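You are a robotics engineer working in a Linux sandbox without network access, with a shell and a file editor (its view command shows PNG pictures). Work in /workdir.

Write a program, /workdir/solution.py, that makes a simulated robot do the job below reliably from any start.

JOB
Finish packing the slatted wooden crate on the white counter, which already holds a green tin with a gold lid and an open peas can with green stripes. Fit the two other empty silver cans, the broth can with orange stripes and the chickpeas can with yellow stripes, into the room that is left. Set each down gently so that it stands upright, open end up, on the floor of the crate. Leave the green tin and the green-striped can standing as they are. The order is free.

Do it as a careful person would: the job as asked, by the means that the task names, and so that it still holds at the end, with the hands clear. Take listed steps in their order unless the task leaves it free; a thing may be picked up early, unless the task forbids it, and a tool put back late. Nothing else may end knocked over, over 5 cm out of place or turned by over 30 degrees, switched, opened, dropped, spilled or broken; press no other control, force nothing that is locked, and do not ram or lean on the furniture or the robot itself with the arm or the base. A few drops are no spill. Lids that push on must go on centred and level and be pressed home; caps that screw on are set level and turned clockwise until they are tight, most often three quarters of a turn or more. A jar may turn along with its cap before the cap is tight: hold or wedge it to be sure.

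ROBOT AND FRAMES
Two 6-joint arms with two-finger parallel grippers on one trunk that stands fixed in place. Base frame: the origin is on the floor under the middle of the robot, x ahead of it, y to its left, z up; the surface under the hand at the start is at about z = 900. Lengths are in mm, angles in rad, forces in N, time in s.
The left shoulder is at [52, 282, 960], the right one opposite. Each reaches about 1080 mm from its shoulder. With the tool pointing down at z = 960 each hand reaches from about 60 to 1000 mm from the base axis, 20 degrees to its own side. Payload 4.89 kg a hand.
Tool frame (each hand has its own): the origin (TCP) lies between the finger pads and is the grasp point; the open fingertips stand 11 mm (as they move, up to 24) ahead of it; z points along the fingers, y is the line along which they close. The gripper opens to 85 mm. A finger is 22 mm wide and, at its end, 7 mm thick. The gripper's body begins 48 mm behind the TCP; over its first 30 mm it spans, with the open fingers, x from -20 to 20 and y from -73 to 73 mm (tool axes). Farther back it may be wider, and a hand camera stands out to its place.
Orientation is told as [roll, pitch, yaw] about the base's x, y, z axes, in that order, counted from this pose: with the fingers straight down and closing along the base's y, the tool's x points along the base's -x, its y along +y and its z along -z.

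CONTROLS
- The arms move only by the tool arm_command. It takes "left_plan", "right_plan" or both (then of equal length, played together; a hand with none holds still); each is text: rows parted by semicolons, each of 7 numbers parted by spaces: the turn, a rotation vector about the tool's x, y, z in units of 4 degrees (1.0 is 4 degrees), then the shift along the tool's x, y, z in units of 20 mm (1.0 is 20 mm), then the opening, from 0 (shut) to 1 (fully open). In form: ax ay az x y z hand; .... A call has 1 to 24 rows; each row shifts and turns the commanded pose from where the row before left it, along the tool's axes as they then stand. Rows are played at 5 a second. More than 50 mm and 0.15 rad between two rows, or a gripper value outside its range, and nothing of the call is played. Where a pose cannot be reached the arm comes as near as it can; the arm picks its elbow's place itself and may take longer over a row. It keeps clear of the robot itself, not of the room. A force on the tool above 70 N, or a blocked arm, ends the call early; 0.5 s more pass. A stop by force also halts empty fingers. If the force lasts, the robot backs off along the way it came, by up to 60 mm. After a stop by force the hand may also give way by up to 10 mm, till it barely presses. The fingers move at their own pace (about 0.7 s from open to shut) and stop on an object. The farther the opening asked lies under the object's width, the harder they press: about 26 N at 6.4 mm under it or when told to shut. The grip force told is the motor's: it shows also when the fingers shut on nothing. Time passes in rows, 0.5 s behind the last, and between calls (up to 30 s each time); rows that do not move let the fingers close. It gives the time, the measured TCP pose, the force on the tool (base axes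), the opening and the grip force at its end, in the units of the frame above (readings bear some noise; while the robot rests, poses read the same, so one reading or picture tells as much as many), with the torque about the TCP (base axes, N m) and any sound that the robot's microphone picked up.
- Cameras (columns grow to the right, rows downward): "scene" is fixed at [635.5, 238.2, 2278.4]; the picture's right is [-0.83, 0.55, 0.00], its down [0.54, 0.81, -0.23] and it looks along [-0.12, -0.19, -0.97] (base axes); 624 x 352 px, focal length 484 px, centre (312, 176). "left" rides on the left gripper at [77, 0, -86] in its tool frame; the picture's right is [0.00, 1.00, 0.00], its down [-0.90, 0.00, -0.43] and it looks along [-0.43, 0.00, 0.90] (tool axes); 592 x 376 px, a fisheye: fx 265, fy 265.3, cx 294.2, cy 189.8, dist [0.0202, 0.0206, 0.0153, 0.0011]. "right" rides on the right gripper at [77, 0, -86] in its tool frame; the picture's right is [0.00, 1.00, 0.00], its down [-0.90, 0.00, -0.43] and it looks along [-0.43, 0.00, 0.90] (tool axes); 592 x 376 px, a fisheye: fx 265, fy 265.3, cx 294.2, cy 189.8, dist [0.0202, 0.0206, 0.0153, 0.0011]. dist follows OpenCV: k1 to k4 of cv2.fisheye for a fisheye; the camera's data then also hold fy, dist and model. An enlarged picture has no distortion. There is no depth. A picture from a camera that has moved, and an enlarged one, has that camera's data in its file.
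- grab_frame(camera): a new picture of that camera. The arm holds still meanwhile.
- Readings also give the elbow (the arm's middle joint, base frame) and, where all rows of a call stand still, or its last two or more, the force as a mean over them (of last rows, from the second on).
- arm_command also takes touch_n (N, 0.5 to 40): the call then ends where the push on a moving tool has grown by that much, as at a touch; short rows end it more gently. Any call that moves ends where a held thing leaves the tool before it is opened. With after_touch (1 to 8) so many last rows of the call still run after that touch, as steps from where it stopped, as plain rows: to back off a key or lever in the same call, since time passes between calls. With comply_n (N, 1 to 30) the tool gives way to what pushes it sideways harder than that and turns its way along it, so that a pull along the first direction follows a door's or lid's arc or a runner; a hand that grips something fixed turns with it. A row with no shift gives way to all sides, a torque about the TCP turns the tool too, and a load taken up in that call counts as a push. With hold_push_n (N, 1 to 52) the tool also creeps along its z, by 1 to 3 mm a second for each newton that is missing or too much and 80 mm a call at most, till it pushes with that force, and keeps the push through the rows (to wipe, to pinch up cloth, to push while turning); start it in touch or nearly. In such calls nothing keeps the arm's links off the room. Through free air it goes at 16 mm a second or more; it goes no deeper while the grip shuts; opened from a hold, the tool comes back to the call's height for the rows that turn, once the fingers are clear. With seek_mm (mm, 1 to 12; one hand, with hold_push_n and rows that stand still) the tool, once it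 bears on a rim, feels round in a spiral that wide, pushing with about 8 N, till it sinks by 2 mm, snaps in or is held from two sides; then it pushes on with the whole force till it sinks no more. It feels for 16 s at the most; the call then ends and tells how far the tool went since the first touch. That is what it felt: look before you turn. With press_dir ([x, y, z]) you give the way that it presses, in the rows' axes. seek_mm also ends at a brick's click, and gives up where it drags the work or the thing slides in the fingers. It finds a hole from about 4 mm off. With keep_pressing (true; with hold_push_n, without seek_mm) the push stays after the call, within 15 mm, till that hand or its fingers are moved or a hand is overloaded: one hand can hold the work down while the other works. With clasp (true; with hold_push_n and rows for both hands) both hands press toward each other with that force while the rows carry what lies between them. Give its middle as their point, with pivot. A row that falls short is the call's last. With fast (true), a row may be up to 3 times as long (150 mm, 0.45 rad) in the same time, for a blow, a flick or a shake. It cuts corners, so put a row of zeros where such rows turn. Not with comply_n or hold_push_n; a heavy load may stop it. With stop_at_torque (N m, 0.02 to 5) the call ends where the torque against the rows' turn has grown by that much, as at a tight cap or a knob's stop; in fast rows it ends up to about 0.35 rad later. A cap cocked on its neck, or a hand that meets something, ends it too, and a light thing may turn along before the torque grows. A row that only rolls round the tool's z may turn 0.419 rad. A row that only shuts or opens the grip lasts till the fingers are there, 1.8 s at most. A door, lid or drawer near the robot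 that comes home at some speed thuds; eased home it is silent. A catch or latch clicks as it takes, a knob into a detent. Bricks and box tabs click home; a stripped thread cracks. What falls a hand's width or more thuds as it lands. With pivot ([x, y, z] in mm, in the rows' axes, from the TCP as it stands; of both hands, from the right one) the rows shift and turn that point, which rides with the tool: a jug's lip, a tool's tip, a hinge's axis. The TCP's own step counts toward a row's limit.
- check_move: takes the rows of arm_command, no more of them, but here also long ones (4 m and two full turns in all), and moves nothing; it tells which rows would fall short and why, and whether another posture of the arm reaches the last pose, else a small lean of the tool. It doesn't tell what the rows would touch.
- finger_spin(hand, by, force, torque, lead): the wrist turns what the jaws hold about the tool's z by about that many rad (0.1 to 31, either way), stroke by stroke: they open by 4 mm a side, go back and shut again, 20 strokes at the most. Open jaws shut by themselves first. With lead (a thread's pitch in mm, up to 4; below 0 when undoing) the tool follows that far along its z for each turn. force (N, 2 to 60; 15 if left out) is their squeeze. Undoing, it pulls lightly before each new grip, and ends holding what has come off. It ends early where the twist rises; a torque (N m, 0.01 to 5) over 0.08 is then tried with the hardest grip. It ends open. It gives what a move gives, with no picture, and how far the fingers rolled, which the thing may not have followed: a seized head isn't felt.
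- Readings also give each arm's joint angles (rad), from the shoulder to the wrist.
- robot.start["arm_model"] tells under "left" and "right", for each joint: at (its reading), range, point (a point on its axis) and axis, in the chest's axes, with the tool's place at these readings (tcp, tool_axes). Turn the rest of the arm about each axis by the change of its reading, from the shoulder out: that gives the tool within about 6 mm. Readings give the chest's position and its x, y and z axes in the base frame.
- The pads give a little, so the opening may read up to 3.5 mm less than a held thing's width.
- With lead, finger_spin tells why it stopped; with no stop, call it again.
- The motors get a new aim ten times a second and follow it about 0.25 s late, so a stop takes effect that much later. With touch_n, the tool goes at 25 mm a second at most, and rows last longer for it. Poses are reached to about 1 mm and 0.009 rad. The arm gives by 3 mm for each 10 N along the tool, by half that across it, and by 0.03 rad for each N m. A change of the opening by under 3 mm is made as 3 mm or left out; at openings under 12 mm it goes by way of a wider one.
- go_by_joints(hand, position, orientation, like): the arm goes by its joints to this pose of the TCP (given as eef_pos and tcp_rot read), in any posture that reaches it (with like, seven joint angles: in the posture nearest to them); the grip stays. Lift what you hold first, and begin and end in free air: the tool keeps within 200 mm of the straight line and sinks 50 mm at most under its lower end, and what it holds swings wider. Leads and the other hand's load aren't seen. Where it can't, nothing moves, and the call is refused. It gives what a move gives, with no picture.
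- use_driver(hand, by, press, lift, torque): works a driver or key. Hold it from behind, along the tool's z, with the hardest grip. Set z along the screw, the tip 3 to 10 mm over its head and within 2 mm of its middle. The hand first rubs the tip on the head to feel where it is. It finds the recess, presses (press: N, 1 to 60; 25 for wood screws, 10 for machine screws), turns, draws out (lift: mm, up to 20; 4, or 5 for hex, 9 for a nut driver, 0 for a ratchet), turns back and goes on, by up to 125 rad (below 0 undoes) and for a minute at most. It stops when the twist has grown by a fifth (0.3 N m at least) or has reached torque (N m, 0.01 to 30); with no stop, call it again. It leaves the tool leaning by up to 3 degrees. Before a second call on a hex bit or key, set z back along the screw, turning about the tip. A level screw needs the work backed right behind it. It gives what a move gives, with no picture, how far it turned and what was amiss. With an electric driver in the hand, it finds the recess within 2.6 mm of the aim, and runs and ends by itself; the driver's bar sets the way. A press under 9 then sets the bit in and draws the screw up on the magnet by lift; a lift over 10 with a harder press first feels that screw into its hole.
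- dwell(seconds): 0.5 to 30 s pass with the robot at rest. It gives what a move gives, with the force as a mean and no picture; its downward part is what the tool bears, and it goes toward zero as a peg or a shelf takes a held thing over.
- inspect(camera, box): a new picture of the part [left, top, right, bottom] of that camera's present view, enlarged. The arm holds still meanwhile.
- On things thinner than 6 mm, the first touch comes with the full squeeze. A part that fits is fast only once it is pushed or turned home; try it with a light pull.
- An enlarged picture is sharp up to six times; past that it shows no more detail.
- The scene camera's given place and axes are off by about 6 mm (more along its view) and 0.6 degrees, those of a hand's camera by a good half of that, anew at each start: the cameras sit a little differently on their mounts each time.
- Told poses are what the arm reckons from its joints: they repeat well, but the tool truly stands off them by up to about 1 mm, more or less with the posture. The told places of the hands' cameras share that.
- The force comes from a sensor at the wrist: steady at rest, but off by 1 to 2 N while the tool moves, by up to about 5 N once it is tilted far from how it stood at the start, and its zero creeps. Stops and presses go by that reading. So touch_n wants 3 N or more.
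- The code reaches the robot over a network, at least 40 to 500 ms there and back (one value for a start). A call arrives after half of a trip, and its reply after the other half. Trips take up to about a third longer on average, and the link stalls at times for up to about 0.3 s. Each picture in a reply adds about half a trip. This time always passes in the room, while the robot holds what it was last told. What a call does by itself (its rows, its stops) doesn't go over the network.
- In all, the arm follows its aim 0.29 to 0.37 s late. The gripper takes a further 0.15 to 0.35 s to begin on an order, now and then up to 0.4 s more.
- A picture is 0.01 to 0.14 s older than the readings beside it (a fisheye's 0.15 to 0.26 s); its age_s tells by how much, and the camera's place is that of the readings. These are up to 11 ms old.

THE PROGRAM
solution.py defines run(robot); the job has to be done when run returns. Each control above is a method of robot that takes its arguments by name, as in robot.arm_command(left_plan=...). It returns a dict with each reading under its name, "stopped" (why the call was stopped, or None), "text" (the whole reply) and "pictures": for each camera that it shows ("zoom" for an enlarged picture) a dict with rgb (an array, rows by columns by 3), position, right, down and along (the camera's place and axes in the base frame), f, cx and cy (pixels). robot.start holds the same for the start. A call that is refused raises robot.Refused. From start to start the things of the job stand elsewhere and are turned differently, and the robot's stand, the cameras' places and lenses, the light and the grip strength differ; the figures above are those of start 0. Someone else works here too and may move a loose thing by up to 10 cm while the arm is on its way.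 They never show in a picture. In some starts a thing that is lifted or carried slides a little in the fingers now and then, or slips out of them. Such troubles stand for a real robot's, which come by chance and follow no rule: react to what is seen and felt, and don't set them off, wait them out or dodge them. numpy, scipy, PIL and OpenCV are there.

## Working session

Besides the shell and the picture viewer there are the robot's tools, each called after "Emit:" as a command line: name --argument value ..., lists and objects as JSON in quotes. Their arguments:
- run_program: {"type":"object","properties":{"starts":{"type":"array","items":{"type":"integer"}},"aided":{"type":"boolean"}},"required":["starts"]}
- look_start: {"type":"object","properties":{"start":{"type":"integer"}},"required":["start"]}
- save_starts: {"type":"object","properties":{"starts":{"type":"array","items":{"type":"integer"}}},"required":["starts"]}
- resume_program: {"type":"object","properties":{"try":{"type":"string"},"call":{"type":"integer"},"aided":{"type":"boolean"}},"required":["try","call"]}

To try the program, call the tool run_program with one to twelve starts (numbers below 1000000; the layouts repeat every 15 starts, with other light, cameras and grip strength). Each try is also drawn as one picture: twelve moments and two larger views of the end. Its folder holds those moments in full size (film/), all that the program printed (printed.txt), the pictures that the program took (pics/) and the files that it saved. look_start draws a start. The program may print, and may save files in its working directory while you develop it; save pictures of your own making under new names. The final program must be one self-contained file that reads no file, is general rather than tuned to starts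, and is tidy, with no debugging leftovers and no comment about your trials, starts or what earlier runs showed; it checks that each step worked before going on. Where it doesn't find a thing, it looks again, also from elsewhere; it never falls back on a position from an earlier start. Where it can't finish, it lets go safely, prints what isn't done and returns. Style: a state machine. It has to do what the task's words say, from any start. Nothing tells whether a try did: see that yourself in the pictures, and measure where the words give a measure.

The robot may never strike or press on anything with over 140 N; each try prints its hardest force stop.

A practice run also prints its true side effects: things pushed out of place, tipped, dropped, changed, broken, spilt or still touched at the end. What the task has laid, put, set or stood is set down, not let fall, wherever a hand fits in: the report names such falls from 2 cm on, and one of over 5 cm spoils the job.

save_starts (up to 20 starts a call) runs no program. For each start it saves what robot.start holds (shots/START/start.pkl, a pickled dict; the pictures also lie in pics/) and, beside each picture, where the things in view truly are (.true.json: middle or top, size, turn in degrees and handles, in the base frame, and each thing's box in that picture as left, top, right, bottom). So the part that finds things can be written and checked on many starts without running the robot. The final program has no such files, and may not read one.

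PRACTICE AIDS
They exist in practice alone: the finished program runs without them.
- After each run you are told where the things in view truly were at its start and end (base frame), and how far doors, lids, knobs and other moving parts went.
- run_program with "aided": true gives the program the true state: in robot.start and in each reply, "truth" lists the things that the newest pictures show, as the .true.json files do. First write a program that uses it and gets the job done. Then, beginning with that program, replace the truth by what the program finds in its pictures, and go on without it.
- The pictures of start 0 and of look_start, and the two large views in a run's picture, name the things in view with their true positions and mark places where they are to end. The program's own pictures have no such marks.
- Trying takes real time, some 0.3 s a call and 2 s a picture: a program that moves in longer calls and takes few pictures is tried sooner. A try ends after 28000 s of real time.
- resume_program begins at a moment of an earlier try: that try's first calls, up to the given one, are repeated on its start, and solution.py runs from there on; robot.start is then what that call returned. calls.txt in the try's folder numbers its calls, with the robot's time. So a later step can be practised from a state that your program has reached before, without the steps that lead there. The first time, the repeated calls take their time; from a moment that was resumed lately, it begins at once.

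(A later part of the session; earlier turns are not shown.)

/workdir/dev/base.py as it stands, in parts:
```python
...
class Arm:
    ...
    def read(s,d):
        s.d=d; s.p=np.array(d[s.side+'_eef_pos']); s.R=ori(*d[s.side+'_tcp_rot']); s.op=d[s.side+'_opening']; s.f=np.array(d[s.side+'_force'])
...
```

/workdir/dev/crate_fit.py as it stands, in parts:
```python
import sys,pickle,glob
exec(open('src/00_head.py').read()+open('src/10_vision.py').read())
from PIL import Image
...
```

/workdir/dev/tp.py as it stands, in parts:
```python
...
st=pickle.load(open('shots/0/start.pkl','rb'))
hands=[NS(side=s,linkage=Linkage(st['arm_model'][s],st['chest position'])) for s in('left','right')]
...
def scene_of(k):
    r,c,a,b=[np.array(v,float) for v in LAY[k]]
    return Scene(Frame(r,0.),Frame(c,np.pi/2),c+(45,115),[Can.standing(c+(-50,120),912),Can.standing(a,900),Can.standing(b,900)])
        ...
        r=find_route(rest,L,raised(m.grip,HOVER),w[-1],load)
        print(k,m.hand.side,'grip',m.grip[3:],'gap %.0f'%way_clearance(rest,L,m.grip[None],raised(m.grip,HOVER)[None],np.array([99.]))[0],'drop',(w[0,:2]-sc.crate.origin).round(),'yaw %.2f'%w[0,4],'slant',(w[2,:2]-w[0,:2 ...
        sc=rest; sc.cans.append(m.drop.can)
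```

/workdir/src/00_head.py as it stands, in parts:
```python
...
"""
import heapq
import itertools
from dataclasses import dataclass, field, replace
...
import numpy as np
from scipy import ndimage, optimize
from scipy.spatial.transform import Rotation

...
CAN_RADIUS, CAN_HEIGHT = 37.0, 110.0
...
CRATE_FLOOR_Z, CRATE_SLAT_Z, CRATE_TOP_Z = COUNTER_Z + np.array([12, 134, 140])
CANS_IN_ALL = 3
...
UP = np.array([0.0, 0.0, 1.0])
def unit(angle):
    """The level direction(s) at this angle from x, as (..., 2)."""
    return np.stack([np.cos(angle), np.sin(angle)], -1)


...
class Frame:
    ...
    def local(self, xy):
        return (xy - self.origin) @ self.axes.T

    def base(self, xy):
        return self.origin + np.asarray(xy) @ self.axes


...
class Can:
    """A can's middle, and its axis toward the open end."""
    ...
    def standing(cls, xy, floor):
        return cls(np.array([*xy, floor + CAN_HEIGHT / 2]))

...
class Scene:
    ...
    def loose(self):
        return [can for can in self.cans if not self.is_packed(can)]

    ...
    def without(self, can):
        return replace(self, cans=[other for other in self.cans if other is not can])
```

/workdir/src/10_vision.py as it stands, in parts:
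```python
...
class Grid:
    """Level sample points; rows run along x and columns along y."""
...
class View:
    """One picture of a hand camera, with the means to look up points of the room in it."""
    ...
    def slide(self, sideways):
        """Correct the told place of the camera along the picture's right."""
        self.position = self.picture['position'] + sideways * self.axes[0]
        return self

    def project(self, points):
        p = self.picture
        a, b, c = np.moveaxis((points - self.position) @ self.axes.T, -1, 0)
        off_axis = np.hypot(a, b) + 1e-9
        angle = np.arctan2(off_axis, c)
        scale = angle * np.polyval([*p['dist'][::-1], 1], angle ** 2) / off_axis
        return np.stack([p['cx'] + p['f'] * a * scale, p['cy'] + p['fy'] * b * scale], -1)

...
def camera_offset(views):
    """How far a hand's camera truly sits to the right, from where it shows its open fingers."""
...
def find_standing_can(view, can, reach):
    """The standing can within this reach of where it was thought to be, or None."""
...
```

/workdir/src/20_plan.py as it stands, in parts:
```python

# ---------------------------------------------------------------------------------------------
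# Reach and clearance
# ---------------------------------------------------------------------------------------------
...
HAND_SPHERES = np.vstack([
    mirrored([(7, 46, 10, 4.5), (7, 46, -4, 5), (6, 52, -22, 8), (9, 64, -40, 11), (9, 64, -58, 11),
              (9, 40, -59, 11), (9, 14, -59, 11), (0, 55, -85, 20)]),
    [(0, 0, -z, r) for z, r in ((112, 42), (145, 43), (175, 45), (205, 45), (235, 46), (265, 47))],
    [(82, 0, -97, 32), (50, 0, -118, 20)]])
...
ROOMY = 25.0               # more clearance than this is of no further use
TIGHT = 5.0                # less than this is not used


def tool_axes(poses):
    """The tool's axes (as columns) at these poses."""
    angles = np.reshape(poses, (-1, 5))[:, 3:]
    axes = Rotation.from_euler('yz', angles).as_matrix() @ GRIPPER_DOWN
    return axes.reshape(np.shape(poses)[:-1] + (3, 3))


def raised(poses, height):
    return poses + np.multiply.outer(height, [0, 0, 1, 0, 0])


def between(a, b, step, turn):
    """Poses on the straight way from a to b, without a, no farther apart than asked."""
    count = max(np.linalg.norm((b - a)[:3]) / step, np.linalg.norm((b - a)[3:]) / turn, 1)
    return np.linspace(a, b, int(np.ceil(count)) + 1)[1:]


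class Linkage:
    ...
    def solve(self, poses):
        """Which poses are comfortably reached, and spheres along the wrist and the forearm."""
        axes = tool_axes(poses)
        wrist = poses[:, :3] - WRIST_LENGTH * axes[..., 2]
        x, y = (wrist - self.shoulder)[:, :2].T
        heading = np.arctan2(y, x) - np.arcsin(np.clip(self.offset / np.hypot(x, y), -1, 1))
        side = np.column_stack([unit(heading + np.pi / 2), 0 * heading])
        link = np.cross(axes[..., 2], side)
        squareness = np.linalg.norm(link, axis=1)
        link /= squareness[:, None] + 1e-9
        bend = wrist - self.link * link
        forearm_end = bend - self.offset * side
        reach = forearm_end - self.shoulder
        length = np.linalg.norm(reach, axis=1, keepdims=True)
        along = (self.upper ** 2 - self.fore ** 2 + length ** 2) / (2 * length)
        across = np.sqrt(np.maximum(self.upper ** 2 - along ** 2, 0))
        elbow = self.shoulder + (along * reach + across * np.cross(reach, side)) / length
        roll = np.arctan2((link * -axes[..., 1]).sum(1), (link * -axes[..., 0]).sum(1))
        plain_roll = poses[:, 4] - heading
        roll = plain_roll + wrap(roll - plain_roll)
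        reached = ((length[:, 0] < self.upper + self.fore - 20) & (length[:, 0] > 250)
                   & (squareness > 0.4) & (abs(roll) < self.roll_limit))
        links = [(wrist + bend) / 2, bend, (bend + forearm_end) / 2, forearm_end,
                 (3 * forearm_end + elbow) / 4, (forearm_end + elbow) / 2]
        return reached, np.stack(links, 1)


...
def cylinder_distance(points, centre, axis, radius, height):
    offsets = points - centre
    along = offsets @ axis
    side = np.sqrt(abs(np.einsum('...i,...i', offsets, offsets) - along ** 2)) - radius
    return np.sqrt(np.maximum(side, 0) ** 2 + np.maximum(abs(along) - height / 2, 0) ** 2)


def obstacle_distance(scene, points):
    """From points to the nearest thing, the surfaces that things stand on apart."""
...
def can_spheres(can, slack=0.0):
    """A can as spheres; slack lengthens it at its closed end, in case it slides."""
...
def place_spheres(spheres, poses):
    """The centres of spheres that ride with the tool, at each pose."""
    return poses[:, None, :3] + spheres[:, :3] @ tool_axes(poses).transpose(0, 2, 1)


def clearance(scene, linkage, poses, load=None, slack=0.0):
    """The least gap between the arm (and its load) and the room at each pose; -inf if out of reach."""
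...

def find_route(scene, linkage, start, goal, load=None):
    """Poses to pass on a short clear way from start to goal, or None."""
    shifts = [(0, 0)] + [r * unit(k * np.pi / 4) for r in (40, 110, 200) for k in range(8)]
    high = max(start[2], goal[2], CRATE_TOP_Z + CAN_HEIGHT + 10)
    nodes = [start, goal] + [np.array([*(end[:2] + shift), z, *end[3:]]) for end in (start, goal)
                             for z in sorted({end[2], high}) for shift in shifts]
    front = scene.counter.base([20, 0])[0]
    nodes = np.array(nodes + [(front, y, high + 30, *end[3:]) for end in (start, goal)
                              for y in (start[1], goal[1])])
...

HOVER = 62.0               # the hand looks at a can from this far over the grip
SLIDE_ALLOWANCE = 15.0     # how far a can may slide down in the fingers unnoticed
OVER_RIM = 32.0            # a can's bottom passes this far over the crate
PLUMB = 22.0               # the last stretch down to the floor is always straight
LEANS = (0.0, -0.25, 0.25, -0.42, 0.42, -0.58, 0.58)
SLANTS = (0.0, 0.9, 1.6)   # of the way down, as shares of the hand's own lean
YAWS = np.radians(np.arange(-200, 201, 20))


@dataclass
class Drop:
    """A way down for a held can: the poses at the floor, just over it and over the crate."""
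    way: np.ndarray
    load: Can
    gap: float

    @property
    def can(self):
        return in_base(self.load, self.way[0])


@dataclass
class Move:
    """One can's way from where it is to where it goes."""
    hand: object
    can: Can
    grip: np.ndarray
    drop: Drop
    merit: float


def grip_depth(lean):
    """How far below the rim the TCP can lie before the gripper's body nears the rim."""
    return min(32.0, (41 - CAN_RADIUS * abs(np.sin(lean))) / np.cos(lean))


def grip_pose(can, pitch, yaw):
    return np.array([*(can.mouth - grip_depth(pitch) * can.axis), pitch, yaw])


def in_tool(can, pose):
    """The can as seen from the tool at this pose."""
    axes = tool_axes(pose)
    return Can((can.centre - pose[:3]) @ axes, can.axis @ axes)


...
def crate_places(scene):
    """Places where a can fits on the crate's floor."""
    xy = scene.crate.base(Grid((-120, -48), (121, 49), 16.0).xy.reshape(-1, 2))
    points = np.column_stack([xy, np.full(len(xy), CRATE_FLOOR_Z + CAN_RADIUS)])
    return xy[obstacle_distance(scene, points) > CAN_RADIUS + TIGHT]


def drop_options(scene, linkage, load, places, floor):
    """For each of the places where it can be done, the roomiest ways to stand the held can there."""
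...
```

Emit:
look_start --start 3

```text
t: 0.0
left_eef_pos: [610.7, 376.5, 1158.6]
left_tcp_rot: [0.0, 0.0, 0.0]
left_force: [0.0, 0.0, 0.0]
left_wrist_torque: [0.0, 0.0, 0.0]
left_opening: 85.1
left_grasp_force: 0.0
left_joint angles: [-0.168, 0.103, 0.0, 1.421, 1.525, 1.571, -0.168]
left_elbow: [105.0, 420.0, 1383.1]
right_eef_pos: [462.2, -106.6, 1181.3]
right_tcp_rot: [0.0, 0.0, 0.0]
right_force: [0.0, 0.0, 0.0]
right_wrist_torque: [0.0, 0.0, 0.0]
right_opening: 85.1
right_grasp_force: 0.1
right_joint angles: [0.396, 0.005, 0.0, 1.468, 1.473, 1.571, 0.396]
right_elbow: [59.0, -412.9, 1384.9]
chest position: [0.0, 0.0, 960.1]
chest axes: [[1.0, 0.0, 0.0], [0.0, 1.0, 0.0], [0.0, 0.0, 1.0]]
pictures: runs/007_start3/pics/000_scene.png, runs/007_start3/pics/000_right.png, runs/007_start3/pics/000_left.png
```

View /workdir/runs/006_start3/film.png

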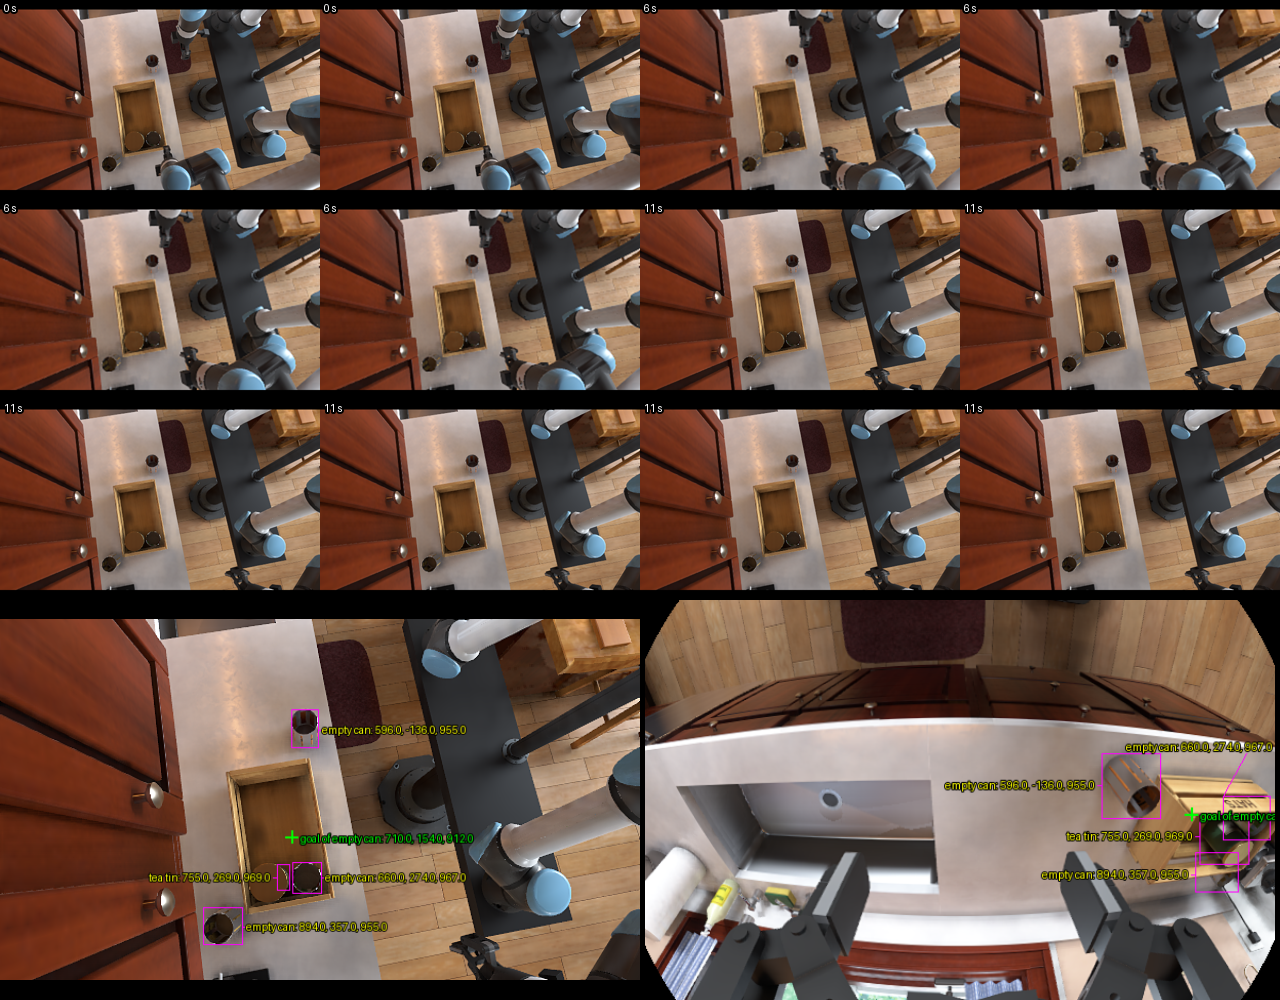

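```bash
cd /workdir; cat > dev/t1.py <<'E'
import sys; sys.argv=['x']
exec(open('dev/tp.py').read().split("if __name__")[0])
sc=scene_of(3); can=sc.loose[0]; rest=sc.without(can)
L=hands[0].linkage
for pitch in LEANS+(-.7,.7,-.85,.85):
    grips=np.array([grip_pose(can,pitch,y) for y in YAWS])
    g0=clearance(rest,L,grips); g1=clearance(rest,L,raised(grips,HOVER))
    print(pitch,np.round(np.maximum(g0,-99)).astype(int)); print('    ',np.round(np.maximum(g1,-99)).astype(int))
print(np.degrees(YAWS).round())
E
python dev/t1.py
```

```text
0.0 [-99 -99 -99  28  10   0   0   3  15  30  10   3   5  16  16   2   3  15  33 -99 -99]
     [-99 -99 -99   3   3   3   3   3   3   3   3   3   3   3   3   3   3   3   3 -99 -99]
-0.25 [-99 -99 -99 -99 -99 -21 -21  -9   4  19  -6 -20 -20  -7   2   3 -99 -99 -99 -99 -99]
     [-99 -99 -99 -99 -99 -99 -14  -5  11  11  11  11  11  11  11 -99 -99 -99 -99 -99 -99]
0.25 [-99 -99 -99  29  21   2   3 -99 -99 -99 -99 -99 -99 -99  26   6   1   4  19 -99 -99]
     [-99 -99 -99  11  11  11 -99 -99 -99 -99 -99 -99 -99 -99 -99  11  11  11  11 -99 -99]
-0.42 [-99 -99 -99 -99 -99 -32 -32 -18  -3  10  -9 -31 -26 -15  -5   2 -99 -99 -99 -99 -99]
     [-99 -99 -99 -99 -99 -99 -32 -18   7  25  26  25  22  22  22 -99 -99 -99 -99 -99 -99]
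0.42 [-99 -99 -99  17  10  -5   2 -99 -99 -99 -99 -99 -99 -99  14  11   1  -3  10 -99 -99]
     [-99 -99 -99  22  22  22 -99 -99 -99 -99 -99 -99 -99 -99 -99  22  22  22  25 -99 -99]
-0.58 [-99 -99 -99 -99 -99 -32 -32 -24  -8   0  -9 -28 -32 -19  -7 -99 -99 -99 -99 -99 -99]
     [-99 -99 -99 -99 -99 -99 -32 -24   3  28  17  12  13  13  26 -99 -99 -99 -99 -99 -99]
0.58 [-99 -99 -99   5  -1  -7 -99 -99 -99 -99 -99 -99 -99 -99  -8  -8  -1  -8   0 -99 -99]
     [-99 -99 -99  43  36  26 -99 -99 -99 -99 -99 -99 -99 -99 -99  25  24  25  28 -99 -99]
-0.7 [-99 -99 -99 -99 -99 -99 -32 -27  -9  -7  -9 -30 -32 -21  -8 -99 -99 -99 -99 -99 -99]
     [-99 -99 -99 -99 -99 -99 -32 -27   1  25   7  -1   2   1  24 -99 -99 -99 -99 -99 -99]
0.7 [-99 -99 -99  -4  -7  -8 -99 -99 -99 -99 -99 -99 -99 -99 -99 -24 -19  -9  -7 -99 -99]
     [-99 -99 -99  46  33  24 -99 -99 -99 -99 -99 -99 -99 -99 -99  13  20  19  25 -99 -99]
-0.85 [-99 -99 -99 -99 -99 -99 -40 -40 -15 -14 -12 -31 -32 -21  -9 -99 -99 -99 -99 -99 -99]
     [-99 -99 -99 -99 -99 -99 -32 -29   0  20  -5 -17 -11 -14  21 -99 -99 -99 -99 -99 -99]
0.85 [-99 -99 -99 -16 -14  -9 -99 -99 -99 -99 -99 -99 -99 -99 -99 -40 -40 -15 -14 -99 -99]
     [-99 -99 -99  39  29  21 -99 -99 -99 -99 -99 -99 -99 -99 -99  -2   6  11  20 -99 -99]
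[-200. -180. -160. -140. -120. -100.  -80.  -60.  -40.  -20.    0.   20.   40.   60.   80.  100.  120.  140.  160.  180.  200.]
```

```bash
cd /workdir; cat > dev/t1.py <<'E'
import sys; sys.argv=['x']
exec(open('dev/tp.py').read().split("if __name__")[0])
print(vars(hands[0].linkage),vars(hands[1].linkage), st['arm_model']['left']['range'])
for k in (14,4):
  sc=scene_of(k); sc.cans=sc.cans[:1]
  places=crate_places(sc); sample=Can.standing((0,0),0)
  for h in hands:
    for pitch in LEANS+(.7,):
        ds=drop_options(sc,h.linkage,in_tool(sample,grip_pose(sample,pitch,0)),places,CRATE_FLOOR_Z)
        ds.sort(key=lambda d:-d.gap)
        print(k,h.side,pitch,len(ds),[( (d.can.centre[:2]-sc.crate.origin).round().tolist(),int(np.degrees(d.way[0,4])),int(d.gap)) for d in ds[:4]])
E
python dev/t1.py
```

```text
{'shoulder': array([ 60. , 419.9, 960.1]), 'offset': np.float64(-134.0647), 'upper': np.float64(424.9992696985015), 'fore': np.float64(392.00820870506476), 'link': np.float64(100.05885844186108), 'roll_limit': 2.85433} {'shoulder': array([  60. , -420.1,  960.1]), 'offset': np.float64(133.88281999999998), 'upper': np.float64(424.9853294070785), 'fore': np.float64(392.0228739848338), 'link': np.float64(100.06954020667878), 'roll_limit': 2.85433} [[-2.96706, 2.96706], [-1.65806, 1.95477], [0.0, 0.0], [0.03491, 2.86234], [-1.15192, 4.76475], [-2.96706, 2.96706], [-3.05433, 3.05433]]
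14 left 0.0 0 []
14 left -0.25 0 []
14 left 0.25 0 []
14 left -0.42 3 [([-48.0, -24.0], 0, 11), ([-48.0, -8.0], 0, 11), ([-48.0, 8.0], 0, 5)]
14 left 0.42 14 [([0.0, -40.0], -180, 19), ([0.0, -24.0], -180, 19), ([0.0, -8.0], -180, 19), ([16.0, -8.0], -180, 11)]
14 left -0.58 15 [([48.0, -72.0], -40, 11), ([48.0, -56.0], -40, 11), ([48.0, -40.0], -40, 11), ([-32.0, -56.0], 0, 9)]
14 left 0.58 45 [([16.0, -72.0], 140, 25), ([32.0, -56.0], -180, 25), ([16.0, -56.0], 140, 25), ([32.0, -40.0], -180, 25)]
14 left 0.7 61 [([32.0, -56.0], 140, 25), ([32.0, -40.0], 140, 20), ([16.0, -40.0], -180, 18), ([16.0, -24.0], -180, 18)]
14 right 0.0 0 []
14 right -0.25 0 []
14 right 0.25 0 []
14 right -0.42 11 [([-48.0, -72.0], 0, 11), ([-48.0, -56.0], 0, 11), ([-48.0, -40.0], 0, 11), ([-48.0, -24.0], 0, 11)]
14 right 0.42 45 [([0.0, -72.0], 160, 21), ([0.0, -56.0], 160, 21), ([0.0, -40.0], 160, 21), ([0.0, -40.0], 180, 19)]
14 right -0.58 18 [([48.0, -24.0], 40, 11), ([48.0, -8.0], 40, 11), ([48.0, 8.0], 40, 11), ([48.0, -40.0], 40, 11)]
14 right 0.58 64 [([32.0, -72.0], 160, 25), ([32.0, -56.0], 160, 25), ([32.0, -40.0], 160, 25), ([16.0, -40.0], -140, 25)]
14 right 0.7 71 [([32.0, -88.0], 140, 25), ([32.0, -40.0], -140, 25), ([32.0, -24.0], -140, 25), ([32.0, -8.0], -140, 25)]
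4 left 0.0 0 []
4 left -0.25 0 []
4 left 0.25 0 []
4 left -0.42 0 []
4 left 0.42 0 []
4 left -0.58 10 [([32.0, -104.0], -40, 7), ([32.0, -88.0], -40, 7), ([32.0, -72.0], -40, 7), ([32.0, -56.0], -40, 7)]
4 left 0.58 42 [([32.0, -56.0], -180, 23), ([32.0, -40.0], -180, 23), ([32.0, -24.0], -180, 21), ([16.0, -56.0], -160, 19)]
4 left 0.7 52 [([32.0, -88.0], 140, 18), ([32.0, -72.0], 140, 18), ([32.0, -56.0], 140, 18), ([32.0, -40.0], 140, 18)]
4 right 0.0 0 []
4 right -0.25 0 []
4 right 0.25 0 []
4 right -0.42 0 []
4 right 0.42 0 []
4 right -0.58 10 [([32.0, -40.0], 40, 7), ([32.0, -24.0], 40, 7), ([32.0, -8.0], 40, 7), ([32.0, 8.0], 40, 7)]
4 right 0.58 40 [([32.0, -56.0], 180, 23), ([32.0, -40.0], 180, 23), ([32.0, -24.0], 180, 21), ([16.0, -72.0], 160, 19)]
4 right 0.7 49 [([32.0, -40.0], -140, 18), ([32.0, -24.0], -140, 18), ([32.0, -8.0], -140, 18), ([32.0, 8.0], -140, 18)]
```

```bash
cd /workdir; python - <<'E'
s=open('src/20_plan.py').read()
a=s.index('def find_route'); b=s.index('# ---------------------------------------------------------------------------------------------\n# Choosing')
s=s[:a]+'''def leg_clearance(scene, linkage, a, b, load):
    return clearance(scene, linkage, between(a, b, 10, 0.05), load, SLIDE_ALLOWANCE).min()


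def cheapest_ways(scene, linkage, points, source, turn, load):
    """The cost of going from one of the points to each other one, and each way's last but one."""
    poses = np.column_stack([points, np.tile(turn, (len(points), 1))])
    gaps = clearance(scene, linkage, poses, load, SLIDE_ALLOWANCE)
    gaps[source] = max(gaps[source], TIGHT)
    pairs = spatial.cKDTree(points).query_pairs(1.75 * ROUTE_STEP, output_type='ndarray')
    a, b = pairs[(gaps[pairs] >= TIGHT).all(1)].T
    toll = (ROOMY / np.clip(gaps, TIGHT, ROOMY)) ** 2
    costs = (np.linalg.norm(points[a] - points[b], axis=1) + 1) * (toll[a] + toll[b]) / 2
    graph = sparse.csr_matrix((costs, (a, b)), (len(points), len(points)))
    return csgraph.dijkstra(graph, directed=False, indices=source, return_predecessors=True)


def straighten(scene, linkage, poses, load):
    """Leave out the poses of a way that can be cut short without losing room."""
    gaps = [leg_clearance(scene, linkage, a, b, load) for a, b in zip(poses, poses[1:])]
    kept = [0]
    while kept[-1] < len(gaps):
        here = kept[-1]
        kept.append(next(there for there in range(len(gaps), here, -1)
                         if leg_clearance(scene, linkage, poses[here], poses[there], load)
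                         >= min(*gaps[here:there], ROOMY) - 2))
    return poses[kept[1:]]


def find_route(scene, linkage, start, goal, load=None):
    """Poses to pass on a short and roomy way from start to goal, or None."""
    if leg_clearance(scene, linkage, start, goal, load) > ROOMY - 5:
        return goal[None]
    ends = np.array([start, goal])
    low, high = ends[:, :3].min(0) - (220, 110, 0), ends[:, :3].max(0) + (25, 110, 0)
    high[2] = max(high[2], CRATE_TOP_Z + CAN_HEIGHT + 30)
    lattice = np.mgrid[tuple(slice(a, b, ROUTE_STEP) for a, b in zip(low, high))].reshape(3, -1).T
    depth = scene.counter.local(lattice[:, :2])[:, 0]
    points = np.vstack([ends[:, :3], lattice[depth > (CAN_RADIUS if load else -60)]])
    trees = [cheapest_ways(scene, linkage, points, k, ends[k, 3:], load) for k in range(2)]

    # The hand goes with its first turn to a place with room to turn, and on with its last turn.
    total = trees[0][0] + trees[1][0]
    meetings = np.argsort(total)[:np.isfinite(total).sum()]
    best, least = None, np.inf
    for meeting in meetings[np.unique(np.geomspace(1, len(meetings) + 1, 80).astype(int))[:-1] - 1]:
        if total[meeting] >= least:
            break
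        gap = leg_clearance(scene, linkage, *(np.append(points[meeting], end[3:]) for end in ends), load)
        cost = total[meeting] + 40 * max(ROOMY - gap, 0)
        if gap >= TIGHT and cost < least:
            best, least = meeting, cost
    if best is None:
        return None
    halves = [[], []]
    for half, end, (_, previous) in zip(halves, ends, trees):
        node = best
        while node >= 0:
            half.append(np.append(points[node], end[3:]))
            node = previous[node]
    return straighten(scene, linkage, np.array(halves[0][::-1] + halves[1]), load)


'''+s[b:]
a=s.index('HOVER = 62')
s=s[:a]+'''HOVER = 62.0               # the hand looks at a can from this far over the grip
OVER_RIM = 32.0            # a can's bottom passes this far over the crate
PLUMB = 22.0               # the last stretch down to the floor is always straight
LEANS = (0.0, 0.25, 0.4, 0.5, 0.6)
SLANTS = (0.0, 0.6, 1.1, 1.6)   # of the way down, as shares of the hand's own lean
YAWS = np.radians(np.arange(-210, 211, 15))


@dataclass
class Drop:
    """A way down for a held can: the poses at the floor, just over it and over the crate."""
    place: np.ndarray
    way: np.ndarray
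    load: Can
    gap: float


@dataclass
class Move:
    """One can's way from where it is to where it goes."""
    hand: object
    can: Can
    grip: np.ndarray
    drop: Drop
    gap: float
    merit: float


def grip_depth(lean):
    """How far below the rim the TCP can lie before the gripper's body nears the rim."""
    return min(32.0, (41 - CAN_RADIUS * abs(np.sin(lean))) / np.cos(lean))


def grip_pose(can, pitch, yaw):
    return np.array([*(can.mouth - grip_depth(pitch) * can.axis), pitch, yaw])


def in_tool(can, pose):
    """The can as seen from the tool at this pose."""
    axes = tool_axes(pose)
    return Can((can.centre - pose[:3]) @ axes, can.axis @ axes)


def in_base(load, pose):
    axes = tool_axes(pose)
    return Can(pose[:3] + axes @ load.centre, axes @ load.axis)


def way_clearance(scene, linkage, lows, highs, gaps, load=None):
    """The gaps, lowered to the least one on each straight way from a low to a high pose."""
    gaps = gaps.copy()
    for share in (1.0, 0.0, 0.6, 0.3, 0.8, 0.45, 0.15):
        live = gaps > TIGHT
        poses = lows[live] + share * (highs[live] - lows[live])
        gaps[live] = np.minimum(gaps[live], clearance(scene, linkage, poses, load, SLIDE_ALLOWANCE))
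    return gaps


def crate_places(scene):
    """Places where a can fits on the crate's floor."""
    xy = scene.crate.base(Grid((-116, -54), (117, 55), 13.5).xy.reshape(-1, 2))
    points = np.column_stack([xy, np.full(len(xy), CRATE_FLOOR_Z + CAN_RADIUS)])
    return xy[obstacle_distance(scene, points) > CAN_RADIUS + TIGHT]


def drop_options(scene, linkage, load, places, floor):
    """The ways to stand the held can at these places."""
    pitch = np.arctan2(load.axis[0], -load.axis[2])
    place, yaw = (a.ravel() for a in np.meshgrid(np.arange(len(places)), YAWS))
    low = np.column_stack([places[place], np.full(len(yaw), floor + CAN_HEIGHT / 2),
                           np.full(len(yaw), pitch), yaw])
    low[:, :3] -= tool_axes(low) @ load.centre
    middle = raised(low, PLUMB)
    low_gaps = np.minimum(clearance(scene, linkage, low, load), ROOMY)
    rise = CRATE_TOP_Z + OVER_RIM - floor - PLUMB
    ways, gaps = np.stack([low, middle, middle], 1), np.full(len(low), -np.inf)
    for slant in SLANTS if abs(pitch) > 0.1 else SLANTS[:1]:
        high = raised(middle, rise)
        high[:, :2] += slant * rise * np.tan(pitch) * unit(yaw)
        open_gaps = np.where(gaps < low_gaps - 1, low_gaps, -np.inf)
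        new_gaps = way_clearance(scene, linkage, middle, high, open_gaps, load)
        better = new_gaps > gaps + 1
        ways[better, 2], gaps[better] = high[better], new_gaps[better]
    return [Drop(places[place[k]], ways[k], load, gaps[k]) for k in np.flatnonzero(gaps > TIGHT)]


def room_left(places, next_drops):
    """For a can at each of the places, the gap that it leaves for the best drop of the next can."""
    order = np.random.default_rng(0).permutation(len(next_drops))
    next_drops = sorted((next_drops[k] for k in order), key=lambda drop: -drop.gap)[:700]
    bulks = []
    for drop in next_drops:
        spheres = np.vstack([HAND_SPHERES, can_spheres(drop.load)])
        poses = np.vstack([drop.way[:1], np.linspace(drop.way[1], drop.way[2], 5)[:4]])
        bulks.append((place_spheres(spheres, poses).reshape(-1, 3), np.tile(spheres[:, 3], len(poses))))
    points, radii = (np.array(part, np.float32) for part in zip(*bulks))
    left = {}
    for place in places:
        centre = Can.standing(place, CRATE_FLOOR_Z).centre
        apart = cylinder_distance(points, centre, UP, CAN_RADIUS, CAN_HEIGHT) - radii
        left[tuple(place)] = np.minimum(apart.min(1), [drop.gap for drop in next_drops]).max()
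    return left


def rank_moves(scene, hand, can, pitch, drops):
    """For each turn of the hand that can take the can with this lean, the best of the drops."""
    grips = np.array([grip_pose(can, pitch, yaw) for yaw in YAWS])
    gaps = way_clearance(scene, hand.linkage, grips, raised(grips, HOVER), np.full(len(grips), ROOMY))
    drop_gaps, drop_yaws = np.array([(drop.gap, drop.way[0, 4]) for drop in drops]).T
    effort = 10 * abs(pitch) + np.linalg.norm(can.centre - hand.linkage.shoulder) / 70
    moves = []
    for grip, gap in zip(grips[gaps > TIGHT], gaps[gaps > TIGHT]):
        least = np.minimum(gap, drop_gaps)
        merits = least + 0.3 * (gap + drop_gaps) - effort - 0.5 * abs(grip[4]) - abs(grip[4] - drop_yaws)
        best = np.argmax(merits)
        moves.append(Move(hand, can, grip, drops[best], least[best], merits[best]))
    return moves


def choose_move(scene, hands, can):
    """The roomiest hand, grip and place for packing a standing can, or None.

    The hand leans no farther than it must, and the place leaves room for a can that is to follow.
    """
    rest = scene.without(can)
    places, table, moves = crate_places(rest), {}, []
    for lean in LEANS:
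        for hand, pitch in itertools.product(hands, {lean, -lean}):
            load = in_tool(can, grip_pose(can, pitch, 0))
            table[hand, pitch] = drop_options(rest, hand.linkage, load, places, CRATE_FLOOR_Z)
        every = sum(table.values(), [])
        left = room_left(places, every) if every and len(rest.packed) + 1 < CANS_IN_ALL else {}
        moves = []
        for (hand, pitch), drops in table.items():
            drops = [replace(drop, gap=min(drop.gap, left.get(tuple(drop.place), ROOMY))) for drop in drops]
            moves += rank_moves(rest, hand, can, pitch, drops) if drops else []
        if any(move.gap > ROOMY - 5 for move in moves):
            break
    for move in sorted(moves, key=lambda move: -move.merit)[:12]:
        ends = raised(move.grip, HOVER), move.drop.way[-1]
        if move.gap > TIGHT and find_route(rest, move.hand.linkage, *ends, move.drop.load) is not None:
            return move
    return None
'''
s=s.replace("TIGHT = 5.0                # less than this is not used\n","TIGHT = 5.0                # less than this is not used\nSLIDE_ALLOWANCE = 15.0     # how far a can may slide down in the fingers unnoticed\nACROSS = 230.0             # how far a hand goes over to the other one's side\nROUTE_STEP = 22.0\n")
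s=s.replace("& (squareness > 0.4) & (abs(roll) < self.roll_limit))","& (squareness > 0.4) & (abs(roll) < self.roll_limit)\n                   & (poses[:, 1] * np.sign(self.shoulder[1]) > -ACROSS))")
open('src/20_plan.py','w').write(s)
h=open('src/00_head.py').read()
h=h.replace('import heapq\n','').replace('from scipy import ndimage, optimize\n','from scipy import ndimage, sparse, spatial\nfrom scipy.sparse import csgraph\n')
open('src/00_head.py','w').write(h)
t=open('dev/tp.py').read()
t=t.replace("sc.cans.append(m.drop.can)","sc.cans.append(Can.standing(m.drop.place,912))").replace("'legs',len(r),","'legs',len(r),'rgap %.0f'%min(leg_clearance(rest,L,a,b,load) for a,b in zip([raised(m.grip,HOVER),*r],r)),")
open('dev/tp.py','w').write(t)
E
(python dev/tp.py 3 4 10 14 0 1 2 > /tmp/a.txt 2>&1 & python dev/tp.py 5 6 7 8 9 11 12 13 > /tmp/b.txt 2>&1; wait); cat /tmp/a.txt /tmp/b.txt
```

```text
3 left grip [ 0.4  -2.36] gap 20 drop [14.  6.] yaw -2.36 slant [0. 0.] gap 25 legs 5 rgap 19 t 7.8
3 left grip [ 0.   -1.05] gap 37 drop [   0. -102.] yaw -1.31 slant [0. 0.] gap 25 legs 3 rgap 21 t 0.1
4 left grip [ 0.6  -2.62] gap 69 drop [ 40. -76.] yaw -3.14 slant [-104.   -0.] gap 12 legs 2 rgap 19 t 1.7
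4 right grip [0.5  2.88] gap 67 drop [-14.  -8.] yaw 2.88 slant [-44.  12.] gap 12 legs 2 rgap 12 t 0.8
10 left grip [0.5  2.36] gap 30 drop [ 27. -89.] yaw 2.36 slant [-59.  59.] gap 21 legs 3 rgap 28 t 3.5
10 right grip [0.25 2.62] gap 27 drop [-40. -22.] yaw 3.14 slant [0. 0.] gap 21 legs 3 rgap 24 t 0.3
14 left grip [-0.6  -0.79] gap 62 drop [ 40. -89.] yaw -0.79 slant [-107.  107.] gap 16 legs 2 rgap 17 t 2.5
14 right grip [0.5  2.88] gap 49 drop [-14.  -8.] yaw 2.88 slant [-44.  12.] gap 17 legs 3 rgap 21 t 0.7
0 left grip [0.   1.05] gap 44 drop [0. 6.] yaw 1.05 slant [0. 0.] gap 25 legs 3 rgap 20 t 1.5
0 right grip [ 0.   -1.31] gap 58 drop [   0. -102.] yaw -1.31 slant [0. 0.] gap 25 legs 2 rgap 23 t 0.2
1 left grip [-0.4  -1.05] gap 32 drop [  14. -102.] yaw -1.05 slant [0. 0.] gap 24 legs 4 rgap 23 t 5.0
1 right grip [0.   1.05] gap 64 drop [0. 6.] yaw 1.05 slant [0. 0.] gap 25 legs 2 rgap 24 t 0.2
2 left grip [0.   1.05] gap 64 drop [0. 6.] yaw 1.05 slant [0. 0.] gap 25 legs 2 rgap 23 t 1.5
2 right grip [0.   1.05] gap 29 drop [   0. -102.] yaw -1.31 slant [0. 0.] gap 25 legs 3 rgap 24 t 0.1
5 left grip [-0.25 -1.31] gap 22 drop [   0. -102.] yaw -1.57 slant [0. 0.] gap 24 legs 4 rgap 24 t 3.3
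5 right grip [ 0.25 -2.36] gap 27 drop [0. 6.] yaw -1.57 slant [0. 0.] gap 25 legs 3 rgap 23 t 0.5
6 left grip [ 0.   -1.31] gap 50 drop [   0. -102.] yaw -1.31 slant [0. 0.] gap 25 legs 3 rgap 24 t 1.5
6 right grip [ 0.4  -2.09] gap 34 drop [14.  6.] yaw -2.09 slant [0. 0.] gap 25 legs 3 rgap 24 t 0.7
7 right grip [0.   1.05] gap 47 drop [0. 6.] yaw 1.05 slant [0. 0.] gap 25 legs 3 rgap 21 t 1.4
7 right grip [0.   1.31] gap 39 drop [   0. -102.] yaw -1.31 slant [0. 0.] gap 25 legs 3 rgap 23 t 0.1
8 left grip [0.   1.05] gap 27 drop [0. 6.] yaw 1.05 slant [0. 0.] gap 25 legs 3 rgap 20 t 1.6
8 right grip [0.   1.31] gap 31 drop [   0. -102.] yaw -1.31 slant [0. 0.] gap 25 legs 3 rgap 22 t 0.2
9 NONE
9 right grip [0.   1.05] gap 64 drop [0. 6.] yaw 1.05 slant [0. 0.] gap 25 legs 2 rgap 28 t 1.5
11 left grip [ 0.   -1.31] gap 53 drop [   0. -102.] yaw -1.31 slant [0. 0.] gap 25 legs 3 rgap 24 t 1.8
11 right grip [ 0.25 -1.83] gap 29 drop [0. 6.] yaw -1.57 slant [0. 0.] gap 25 legs 3 rgap 21 t 0.7
12 left grip [0.   1.05] gap 53 drop [0. 6.] yaw 1.05 slant [0. 0.] gap 25 legs 3 rgap 21 t 1.5
12 right grip [ 0.   -1.31] gap 52 drop [   0. -102.] yaw -1.31 slant [0. 0.] gap 25 legs 2 rgap 23 t 0.2
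13 left grip [-0.25 -0.52] gap 26 drop [   0. -102.] yaw -1.57 slant [0. 0.] gap 24 legs 4 rgap 23 t 3.5
13 right grip [0.   1.05] gap 35 drop [0. 6.] yaw 1.05 slant [0. 0.] gap 25 legs 3 rgap 20 t 0.2
```

```bash
cd /workdir; python - <<'E'
s=open('src/20_plan.py').read()
old=s[s.index("    lattice = np.mgrid"):s.index("    trees = [cheapest")]
new='''    low = start[:3] + np.ceil((low - start[:3]) / ROUTE_STEP) * ROUTE_STEP
    lattice = np.mgrid[tuple(slice(a, b, ROUTE_STEP) for a, b in zip(low, high))].reshape(3, -1).T
    points = np.vstack([ends[:, :3], lattice])
    depth = scene.counter.local(points[:, :2])[:, 0]
    points = points[depth > min(*depth[:2], CAN_RADIUS if load else -60) - 2]
'''
s=s.replace(old,new)
open('src/20_plan.py','w').write(s)
E
python dev/tp.py 9 3 4; ls runs/005_start26; python - <<'E'
import pickle,glob
for f in sorted(glob.glob('/workdir/runs/005_start26/snap*')):
    d=pickle.load(open(f,'rb')); print(f,type(d), d.keys() if isinstance(d,dict) else len(d))
print({k:(v if k not in('pic','picture','pictures') else '') for k,v in d.items()} if isinstance(d,dict) else d)
E
cat runs/005_start26/solution.py | sed -n 28,200p
```

```text
9 left grip [0. 0.] gap 35 drop [0. 6.] yaw 1.05 slant [0. 0.] gap 25 legs 3 rgap 21 t 1.6
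9 right grip [ 0.   -1.31] gap 60 drop [   0. -102.] yaw -1.31 slant [0. 0.] gap 25 legs 2 rgap 23 t 0.1
3 left grip [ 0.4  -2.36] gap 20 drop [14.  6.] yaw -2.36 slant [0. 0.] gap 25 legs 4 rgap 18 t 7.1
3 left grip [ 0.   -1.05] gap 37 drop [   0. -102.] yaw -1.31 slant [0. 0.] gap 25 legs 3 rgap 21 t 0.1
4 left grip [ 0.6  -2.62] gap 69 drop [ 40. -76.] yaw -3.14 slant [-104.   -0.] gap 12 legs 2 rgap 19 t 1.5
4 right grip [0.5  2.88] gap 67 drop [-14.  -8.] yaw 2.88 slant [-44.  12.] gap 12 legs 2 rgap 12 t 0.6
calls.txt
film
film.png
log.txt
pics
printed.txt
snap_01_hover.pkl
snap_02_held.pkl
snap_03_held.pkl
snap_04_placed.pkl
snap_05_hover.pkl
snap_06_held.pkl
snap_07_held.pkl
snap_08_placed.pkl
solution.py
/workdir/runs/005_start26/snap_01_hover.pkl <class 'dict'> dict_keys(['pic', 'truth', 'cam', 'tag'])
/workdir/runs/005_start26/snap_02_held.pkl <class 'dict'> dict_keys(['pic', 'truth', 'cam', 'tag'])
/workdir/runs/005_start26/snap_03_held.pkl <class 'dict'> dict_keys(['pic', 'truth', 'cam', 'tag'])
/workdir/runs/005_start26/snap_04_placed.pkl <class 'dict'> dict_keys(['pic', 'truth', 'cam', 'tag'])
/workdir/runs/005_start26/snap_05_hover.pkl <class 'dict'> dict_keys(['pic', 'truth', 'cam', 'tag'])
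/workdir/runs/005_start26/snap_06_held.pkl <class 'dict'> dict_keys(['pic', 'truth', 'cam', 'tag'])
/workdir/runs/005_start26/snap_07_held.pkl <class 'dict'> dict_keys(['pic', 'truth', 'cam', 'tag'])
/workdir/runs/005_start26/snap_08_placed.pkl <class 'dict'> dict_keys(['pic', 'truth', 'cam', 'tag'])
{'pic': '', 'truth': [{'name': 'empty can', 'centre': [660.0, -58.0, 967.0], 'size': [74.0, 74.0, 110.0], 'yaw': -18.0, 'tilt': 0, 'foot_top_z': [912.0, 1022.0]}, {'name': 'crate', 'top': [660.0, 47.0, 912.0], 'size': [328.0, 188.0], 'yaw': -90.0}, {'name': 'empty can', 'centre': [660.0, 53.0, 967.0], 'size': [74.0, 74.0, 110.0], 'yaw': -90.0, 'tilt': 0, 'foot_top_z': [912.0, 1022.0]}, {'name': 'empty can', 'centre': [610.0, 167.0, 967.0], 'size': [74.0, 74.0, 110.0], 'yaw': -90.0, 'tilt': 0, 'foot_top_z': [912.0, 1022.0]}, {'name': 'tea tin', 'centre': [705.0, 162.0, 969.0], 'size': [90.0, 90.0, 114.0], 'yaw': -90.0, 'tilt': 0, 'foot_top_z': [912.0, 1026.0]}, {'name': 'slatted crate', 'centre': [660.0, 47.0, 970.0], 'size': [360.0, 220.0, 140.0], 'yaw': -90.0, 'tilt': 0, 'foot_top_z': [900.0, 1040.0]}, {'name': 'tin lid', 'centre': [705.0, 162.0, 1024.0], 'size': [96.0, 95.0, 10.0], 'yaw': -90.0, 'tilt': 0, 'foot_top_z': [1019.0, 1029.0]}], 'cam': 'right', 'tag': 'placed'}
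        return d
    def hand(s,g):
        s.grip=g; d=s.play([[0,0,0,0,0,0,g]]); log(s.side,'hand',g,s.op,d[s.side+'_grasp_force'],s.f); return d
LOG=open('log.txt','w')
def log(*a): print(*a,file=LOG,flush=True)
N=[0]
def snap(robot,cam,tag):
    d=robot.grab_frame(camera=cam); N[0]+=1
    pickle.dump(dict(pic=d['pictures'][cam],truth=d.get('truth'),cam=cam,tag=tag),open('snap_%02d_%s.pkl'%(N[0],tag),'wb')); return d
def cans(d):
    return [t for t in d['truth'] if t['name']=='empty can']
def run(robot):
    T=robot.start['truth']
    crate=[t for t in T if t['name'] in('crate',)][0]['top']
    cs=sorted([t['centre'] for t in T if t['name']=='empty can' and t['centre'][2]<960],key=lambda c:c[1])
    cs=[cs[0],cs[-1]]
    for side,c,dy in(('left',cs[1],8),('right',cs[0],-105)):
        A=Arm(robot,side); home=A.p.copy()
        yaw=(-1.57 if side=='left' else 1.57)
        if c[0]<crate[0]-140: yaw=0
        R=ori(0,0,yaw)
        for k in range(3):
            A.go([c[0],c[1],1075],R)
            d=snap(robot,side,'hover')
            t=min(cans(d),key=lambda t:np.hypot(t['centre'][0]-c[0],t['centre'][1]-c[1]))['centre']
            moved=np.hypot(t[0]-c[0],t[1]-c[1])>2
            if not moved: break
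            print(side,'MOVED',c,t); c=t
        d=A.go([c[0],c[1],982],R,step=10,touch_n=5)
        if d['stopped']: print(side,'touch on way down',A.p)
        A.hand(0.0)
        d=A.go([c[0],c[1],1145],R,step=20)
        if d['stopped']: print(side,'lift',d['stopped'],A.p,A.op,d['text'][-150:])
        d=snap(robot,side,'held'); log(cans(d))
        R=ori(0,0,-1.57 if side=='left' else 1.57)
        if A.op>60:
            d=A.go([crate[0],crate[1]+dy,1145],R,step=20)
            if d['stopped']: print(side,'carry',d['stopped'],A.p,A.op,d['text'][-150:])
            d=snap(robot,side,'held'); log(cans(d))
        if A.op>60:
            d=A.go([crate[0],crate[1]+dy,1030],R,step=20)
            if d['stopped']: print(side,'lower',d['stopped'],A.p,A.op,d['text'][-150:])
        if A.op>60:
            d=A.go([crate[0],crate[1]+dy,985],R,step=5,touch_n=4); print(side,'set at',A.p[2],A.op)
            A.hand(1.0)
        else:
            print('LOST'); robot.dwell(seconds=2); d=snap(robot,'scene','lost'); print([(t['centre'],t['tilt']) for t in cans(d)]); A.hand(1.0)
        A.go([A.p[0],A.p[1],1150],R); snap(robot,side,'placed')
        A.go([450,330 if side=='left' else -330,1200],ori())
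```

```bash
cd /workdir; cat > dev/t2.py <<'E'
import sys,pickle,glob,time
exec(open('src/00_head.py').read()+open('src/10_vision.py').read())
np.set_printoptions(precision=1,suppress=True,linewidth=150)
for k in range(0,15,2):
    st=pickle.load(open(f'shots/{k}/start.pkl','rb'))
    p=st['pictures']['left']; print(k,np.array(p['position'])-st['left_eef_pos'],np.round(p['along'],3).tolist(),p['f'],p['cx'],p['cy'],p['rgb'].shape,p.get('model'))
E=[]
for f in sorted(glob.glob('runs/005_*/snap_*_hover.pkl')):
    d=pickle.load(open(f,'rb')); v=View(d['pic']); o=camera_offset([v]); 
    cs=[t['centre'] for t in d['truth'] if t['name']=='empty can' and t['centre'][2]<960]
    c=min(cs,key=lambda c:np.linalg.norm(c-v.position))
    out=[]
    for off in(0,o):
        v.slide(off); t=time.time()
        r=find_standing_can(v,Can.standing(np.array(c[:2])+[20,-30],900),110)
        e=None if r is None else np.array([(r.centre-c)[:2]@v.axes[0][:2], (r.centre-c)[:2]@[v.axes[0][1],-v.axes[0][0]]])
        out.append(e)
    print(f[9:],'%.1f'%o,*out,'%.2f'%(time.time()-t)); E.append(out)
print(np.array(E).mean(0),np.array(E).std(0))
E
python dev/t2.py
```

```text
0 [-77.2   0.2  84.8] [0.43, -0.002, -0.903] 265.0 294.2 189.8 (376, 592, 3) fisheye
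2 [-76.2   0.5  83. ] [0.431, -0.002, -0.902] 265.0 294.2 189.8 (376, 592, 3) fisheye
4 [-76.2  -0.2  85.1] [0.429, -0.002, -0.903] 265.0 294.2 189.8 (376, 592, 3) fisheye
6 [-76.2   0.1  85.1] [0.43, -0.001, -0.903] 265.0 294.2 189.8 (376, 592, 3) fisheye
8 [-77.   -0.2  85.2] [0.431, 0.002, -0.903] 265.0 294.2 189.8 (376, 592, 3) fisheye
10 [-76.9  -0.3  84.6] [0.431, -0.0, -0.902] 265.0 294.2 189.8 (376, 592, 3) fisheye
12 [-77.4  -0.2  84.8] [0.432, -0.001, -0.902] 265.0 294.2 189.8 (376, 592, 3) fisheye
14 [-76.9   0.1  85.5] [0.431, 0.001, -0.902] 265.0 294.2 189.8 (376, 592, 3) fisheye
start15/snap_01_hover.pkl -4.2 [-1.2  2.4] [-5.8  2.4] 0.04
start15/snap_05_hover.pkl -1.6 [2.4 2.8] [0.4 2.8] 0.04
start17/snap_01_hover.pkl -1.6 [ 2.8 -0.8] [ 1.  -0.8] 0.03
start17/snap_05_hover.pkl 0.1 [-0.2 -2.4] [-0.2 -2.4] 0.04
start23/snap_01_hover.pkl 0.2 [0.2 0.4] [0.2 0.4] 0.04
start23/snap_05_hover.pkl 1.4 [-1.6 -1.6] [-0.2 -1.2] 0.04
start24/snap_01_hover.pkl 0.5 [-1.  3.] [-0.4  3. ] 0.04
start24/snap_05_hover.pkl 1.4 [-2.2  3.6] [-0.8  3.6] 0.04
start26/snap_01_hover.pkl 0.0 [-0.4 -2.2] [-0.4 -2.2] 0.04
start26/snap_05_hover.pkl -0.3 [-1.6  0.2] [-2.2  0.4] 0.04
start27/snap_01_hover.pkl -2.5 None None 0.02
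start27/snap_05_hover.pkl -0.4 [0.4 0.2] [-0.2  0.2] 0.04
start28/snap_01_hover.pkl -2.1 [ 2.5 -3.7] [ 0.4 -3.6] 0.03
start28/snap_05_hover.pkl -6.9 [ 7.2 -1.8] [ 0.4 -1.8] 0.03
start30/snap_01_hover.pkl -0.3 [ 0.8 -4.4] [-1.  -6.8] 0.03
start30/snap_05_hover.pkl 1.9 [-2.2  0.2] [-0.8  0.2] 0.03
start32/snap_01_hover.pkl 1.0 None None 0.01
start32/snap_05_hover.pkl 1.9 [-2.2 -0.4] [-0.2 -0.4] 0.04
start38/snap_01_hover.pkl 0.5 [-0.4 -1. ] [ 0.2 -1.4] 0.02
start38/snap_05_hover.pkl -1.1 [1.  0.8] [-0.2  0.2] 0.02
start39/snap_01_hover.pkl -0.3 [ 1.  -3.2] [ 0.2 -3.8] 0.02
start39/snap_05_hover.pkl -0.8 [-0.2  0.2] [-0.8  0.2] 0.02
start43/snap_01_hover.pkl -0.4 [ 0.2 -0.1] [-0.3 -0.3] 0.03
start43/snap_05_hover.pkl 1.4 [-1.6 -0.6] [-0.2 -0.6] 0.02Traceback (most recent call last):
  File "/workdir/dev/t2.py", line 19, in <module>
    print(np.array(E).mean(0),np.array(E).std(0))
          ~~~~~~~~^^^
ValueError: setting an array element with a sequence. The requested array has an inhomogeneous shape after 2 dimensions. The detected shape was (24, 2) + inhomogeneous part.
```

```bash
cd /workdir; cat > dev/t3.py <<'E'
import sys,pickle,glob,time
exec(open('src/00_head.py').read()+open('src/10_vision.py').read())
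from PIL import Image
ims=[]
for f in sys.argv[1:]:
    d=pickle.load(open('runs/005_start'+f+'.pkl','rb')); v=View(d['pic']); im=d['pic']['rgb'].copy()
    for t in d['truth']:
        if t['name']=='empty can':
            a=np.arange(0,6.28,.5); P=np.column_stack([t['centre'][:2]+36*unit(a),0*a+t['foot_top_z'][1]])
            for u in v.project(P): cv2.circle(im,(int(u[0]),int(u[1])),1,(0,255,0),-1)
    cv2.putText(im,f,(5,15),0,.5,(255,255,0)); ims.append(im)
while len(ims)%3: ims.append(0*im)
Image.fromarray(np.vstack([np.hstack(ims[i:i+3]) for i in range(0,len(ims),3)])).save('t.png')
E
python dev/t3.py 27/snap_01_hover 32/snap_01_hover 30/snap_01_hover 15/snap_01_hover 26/snap_03_held 30/snap_03_held 27/snap_02_held 32/snap_07_held 38/snap_03_held
```

```text
(no output)
```

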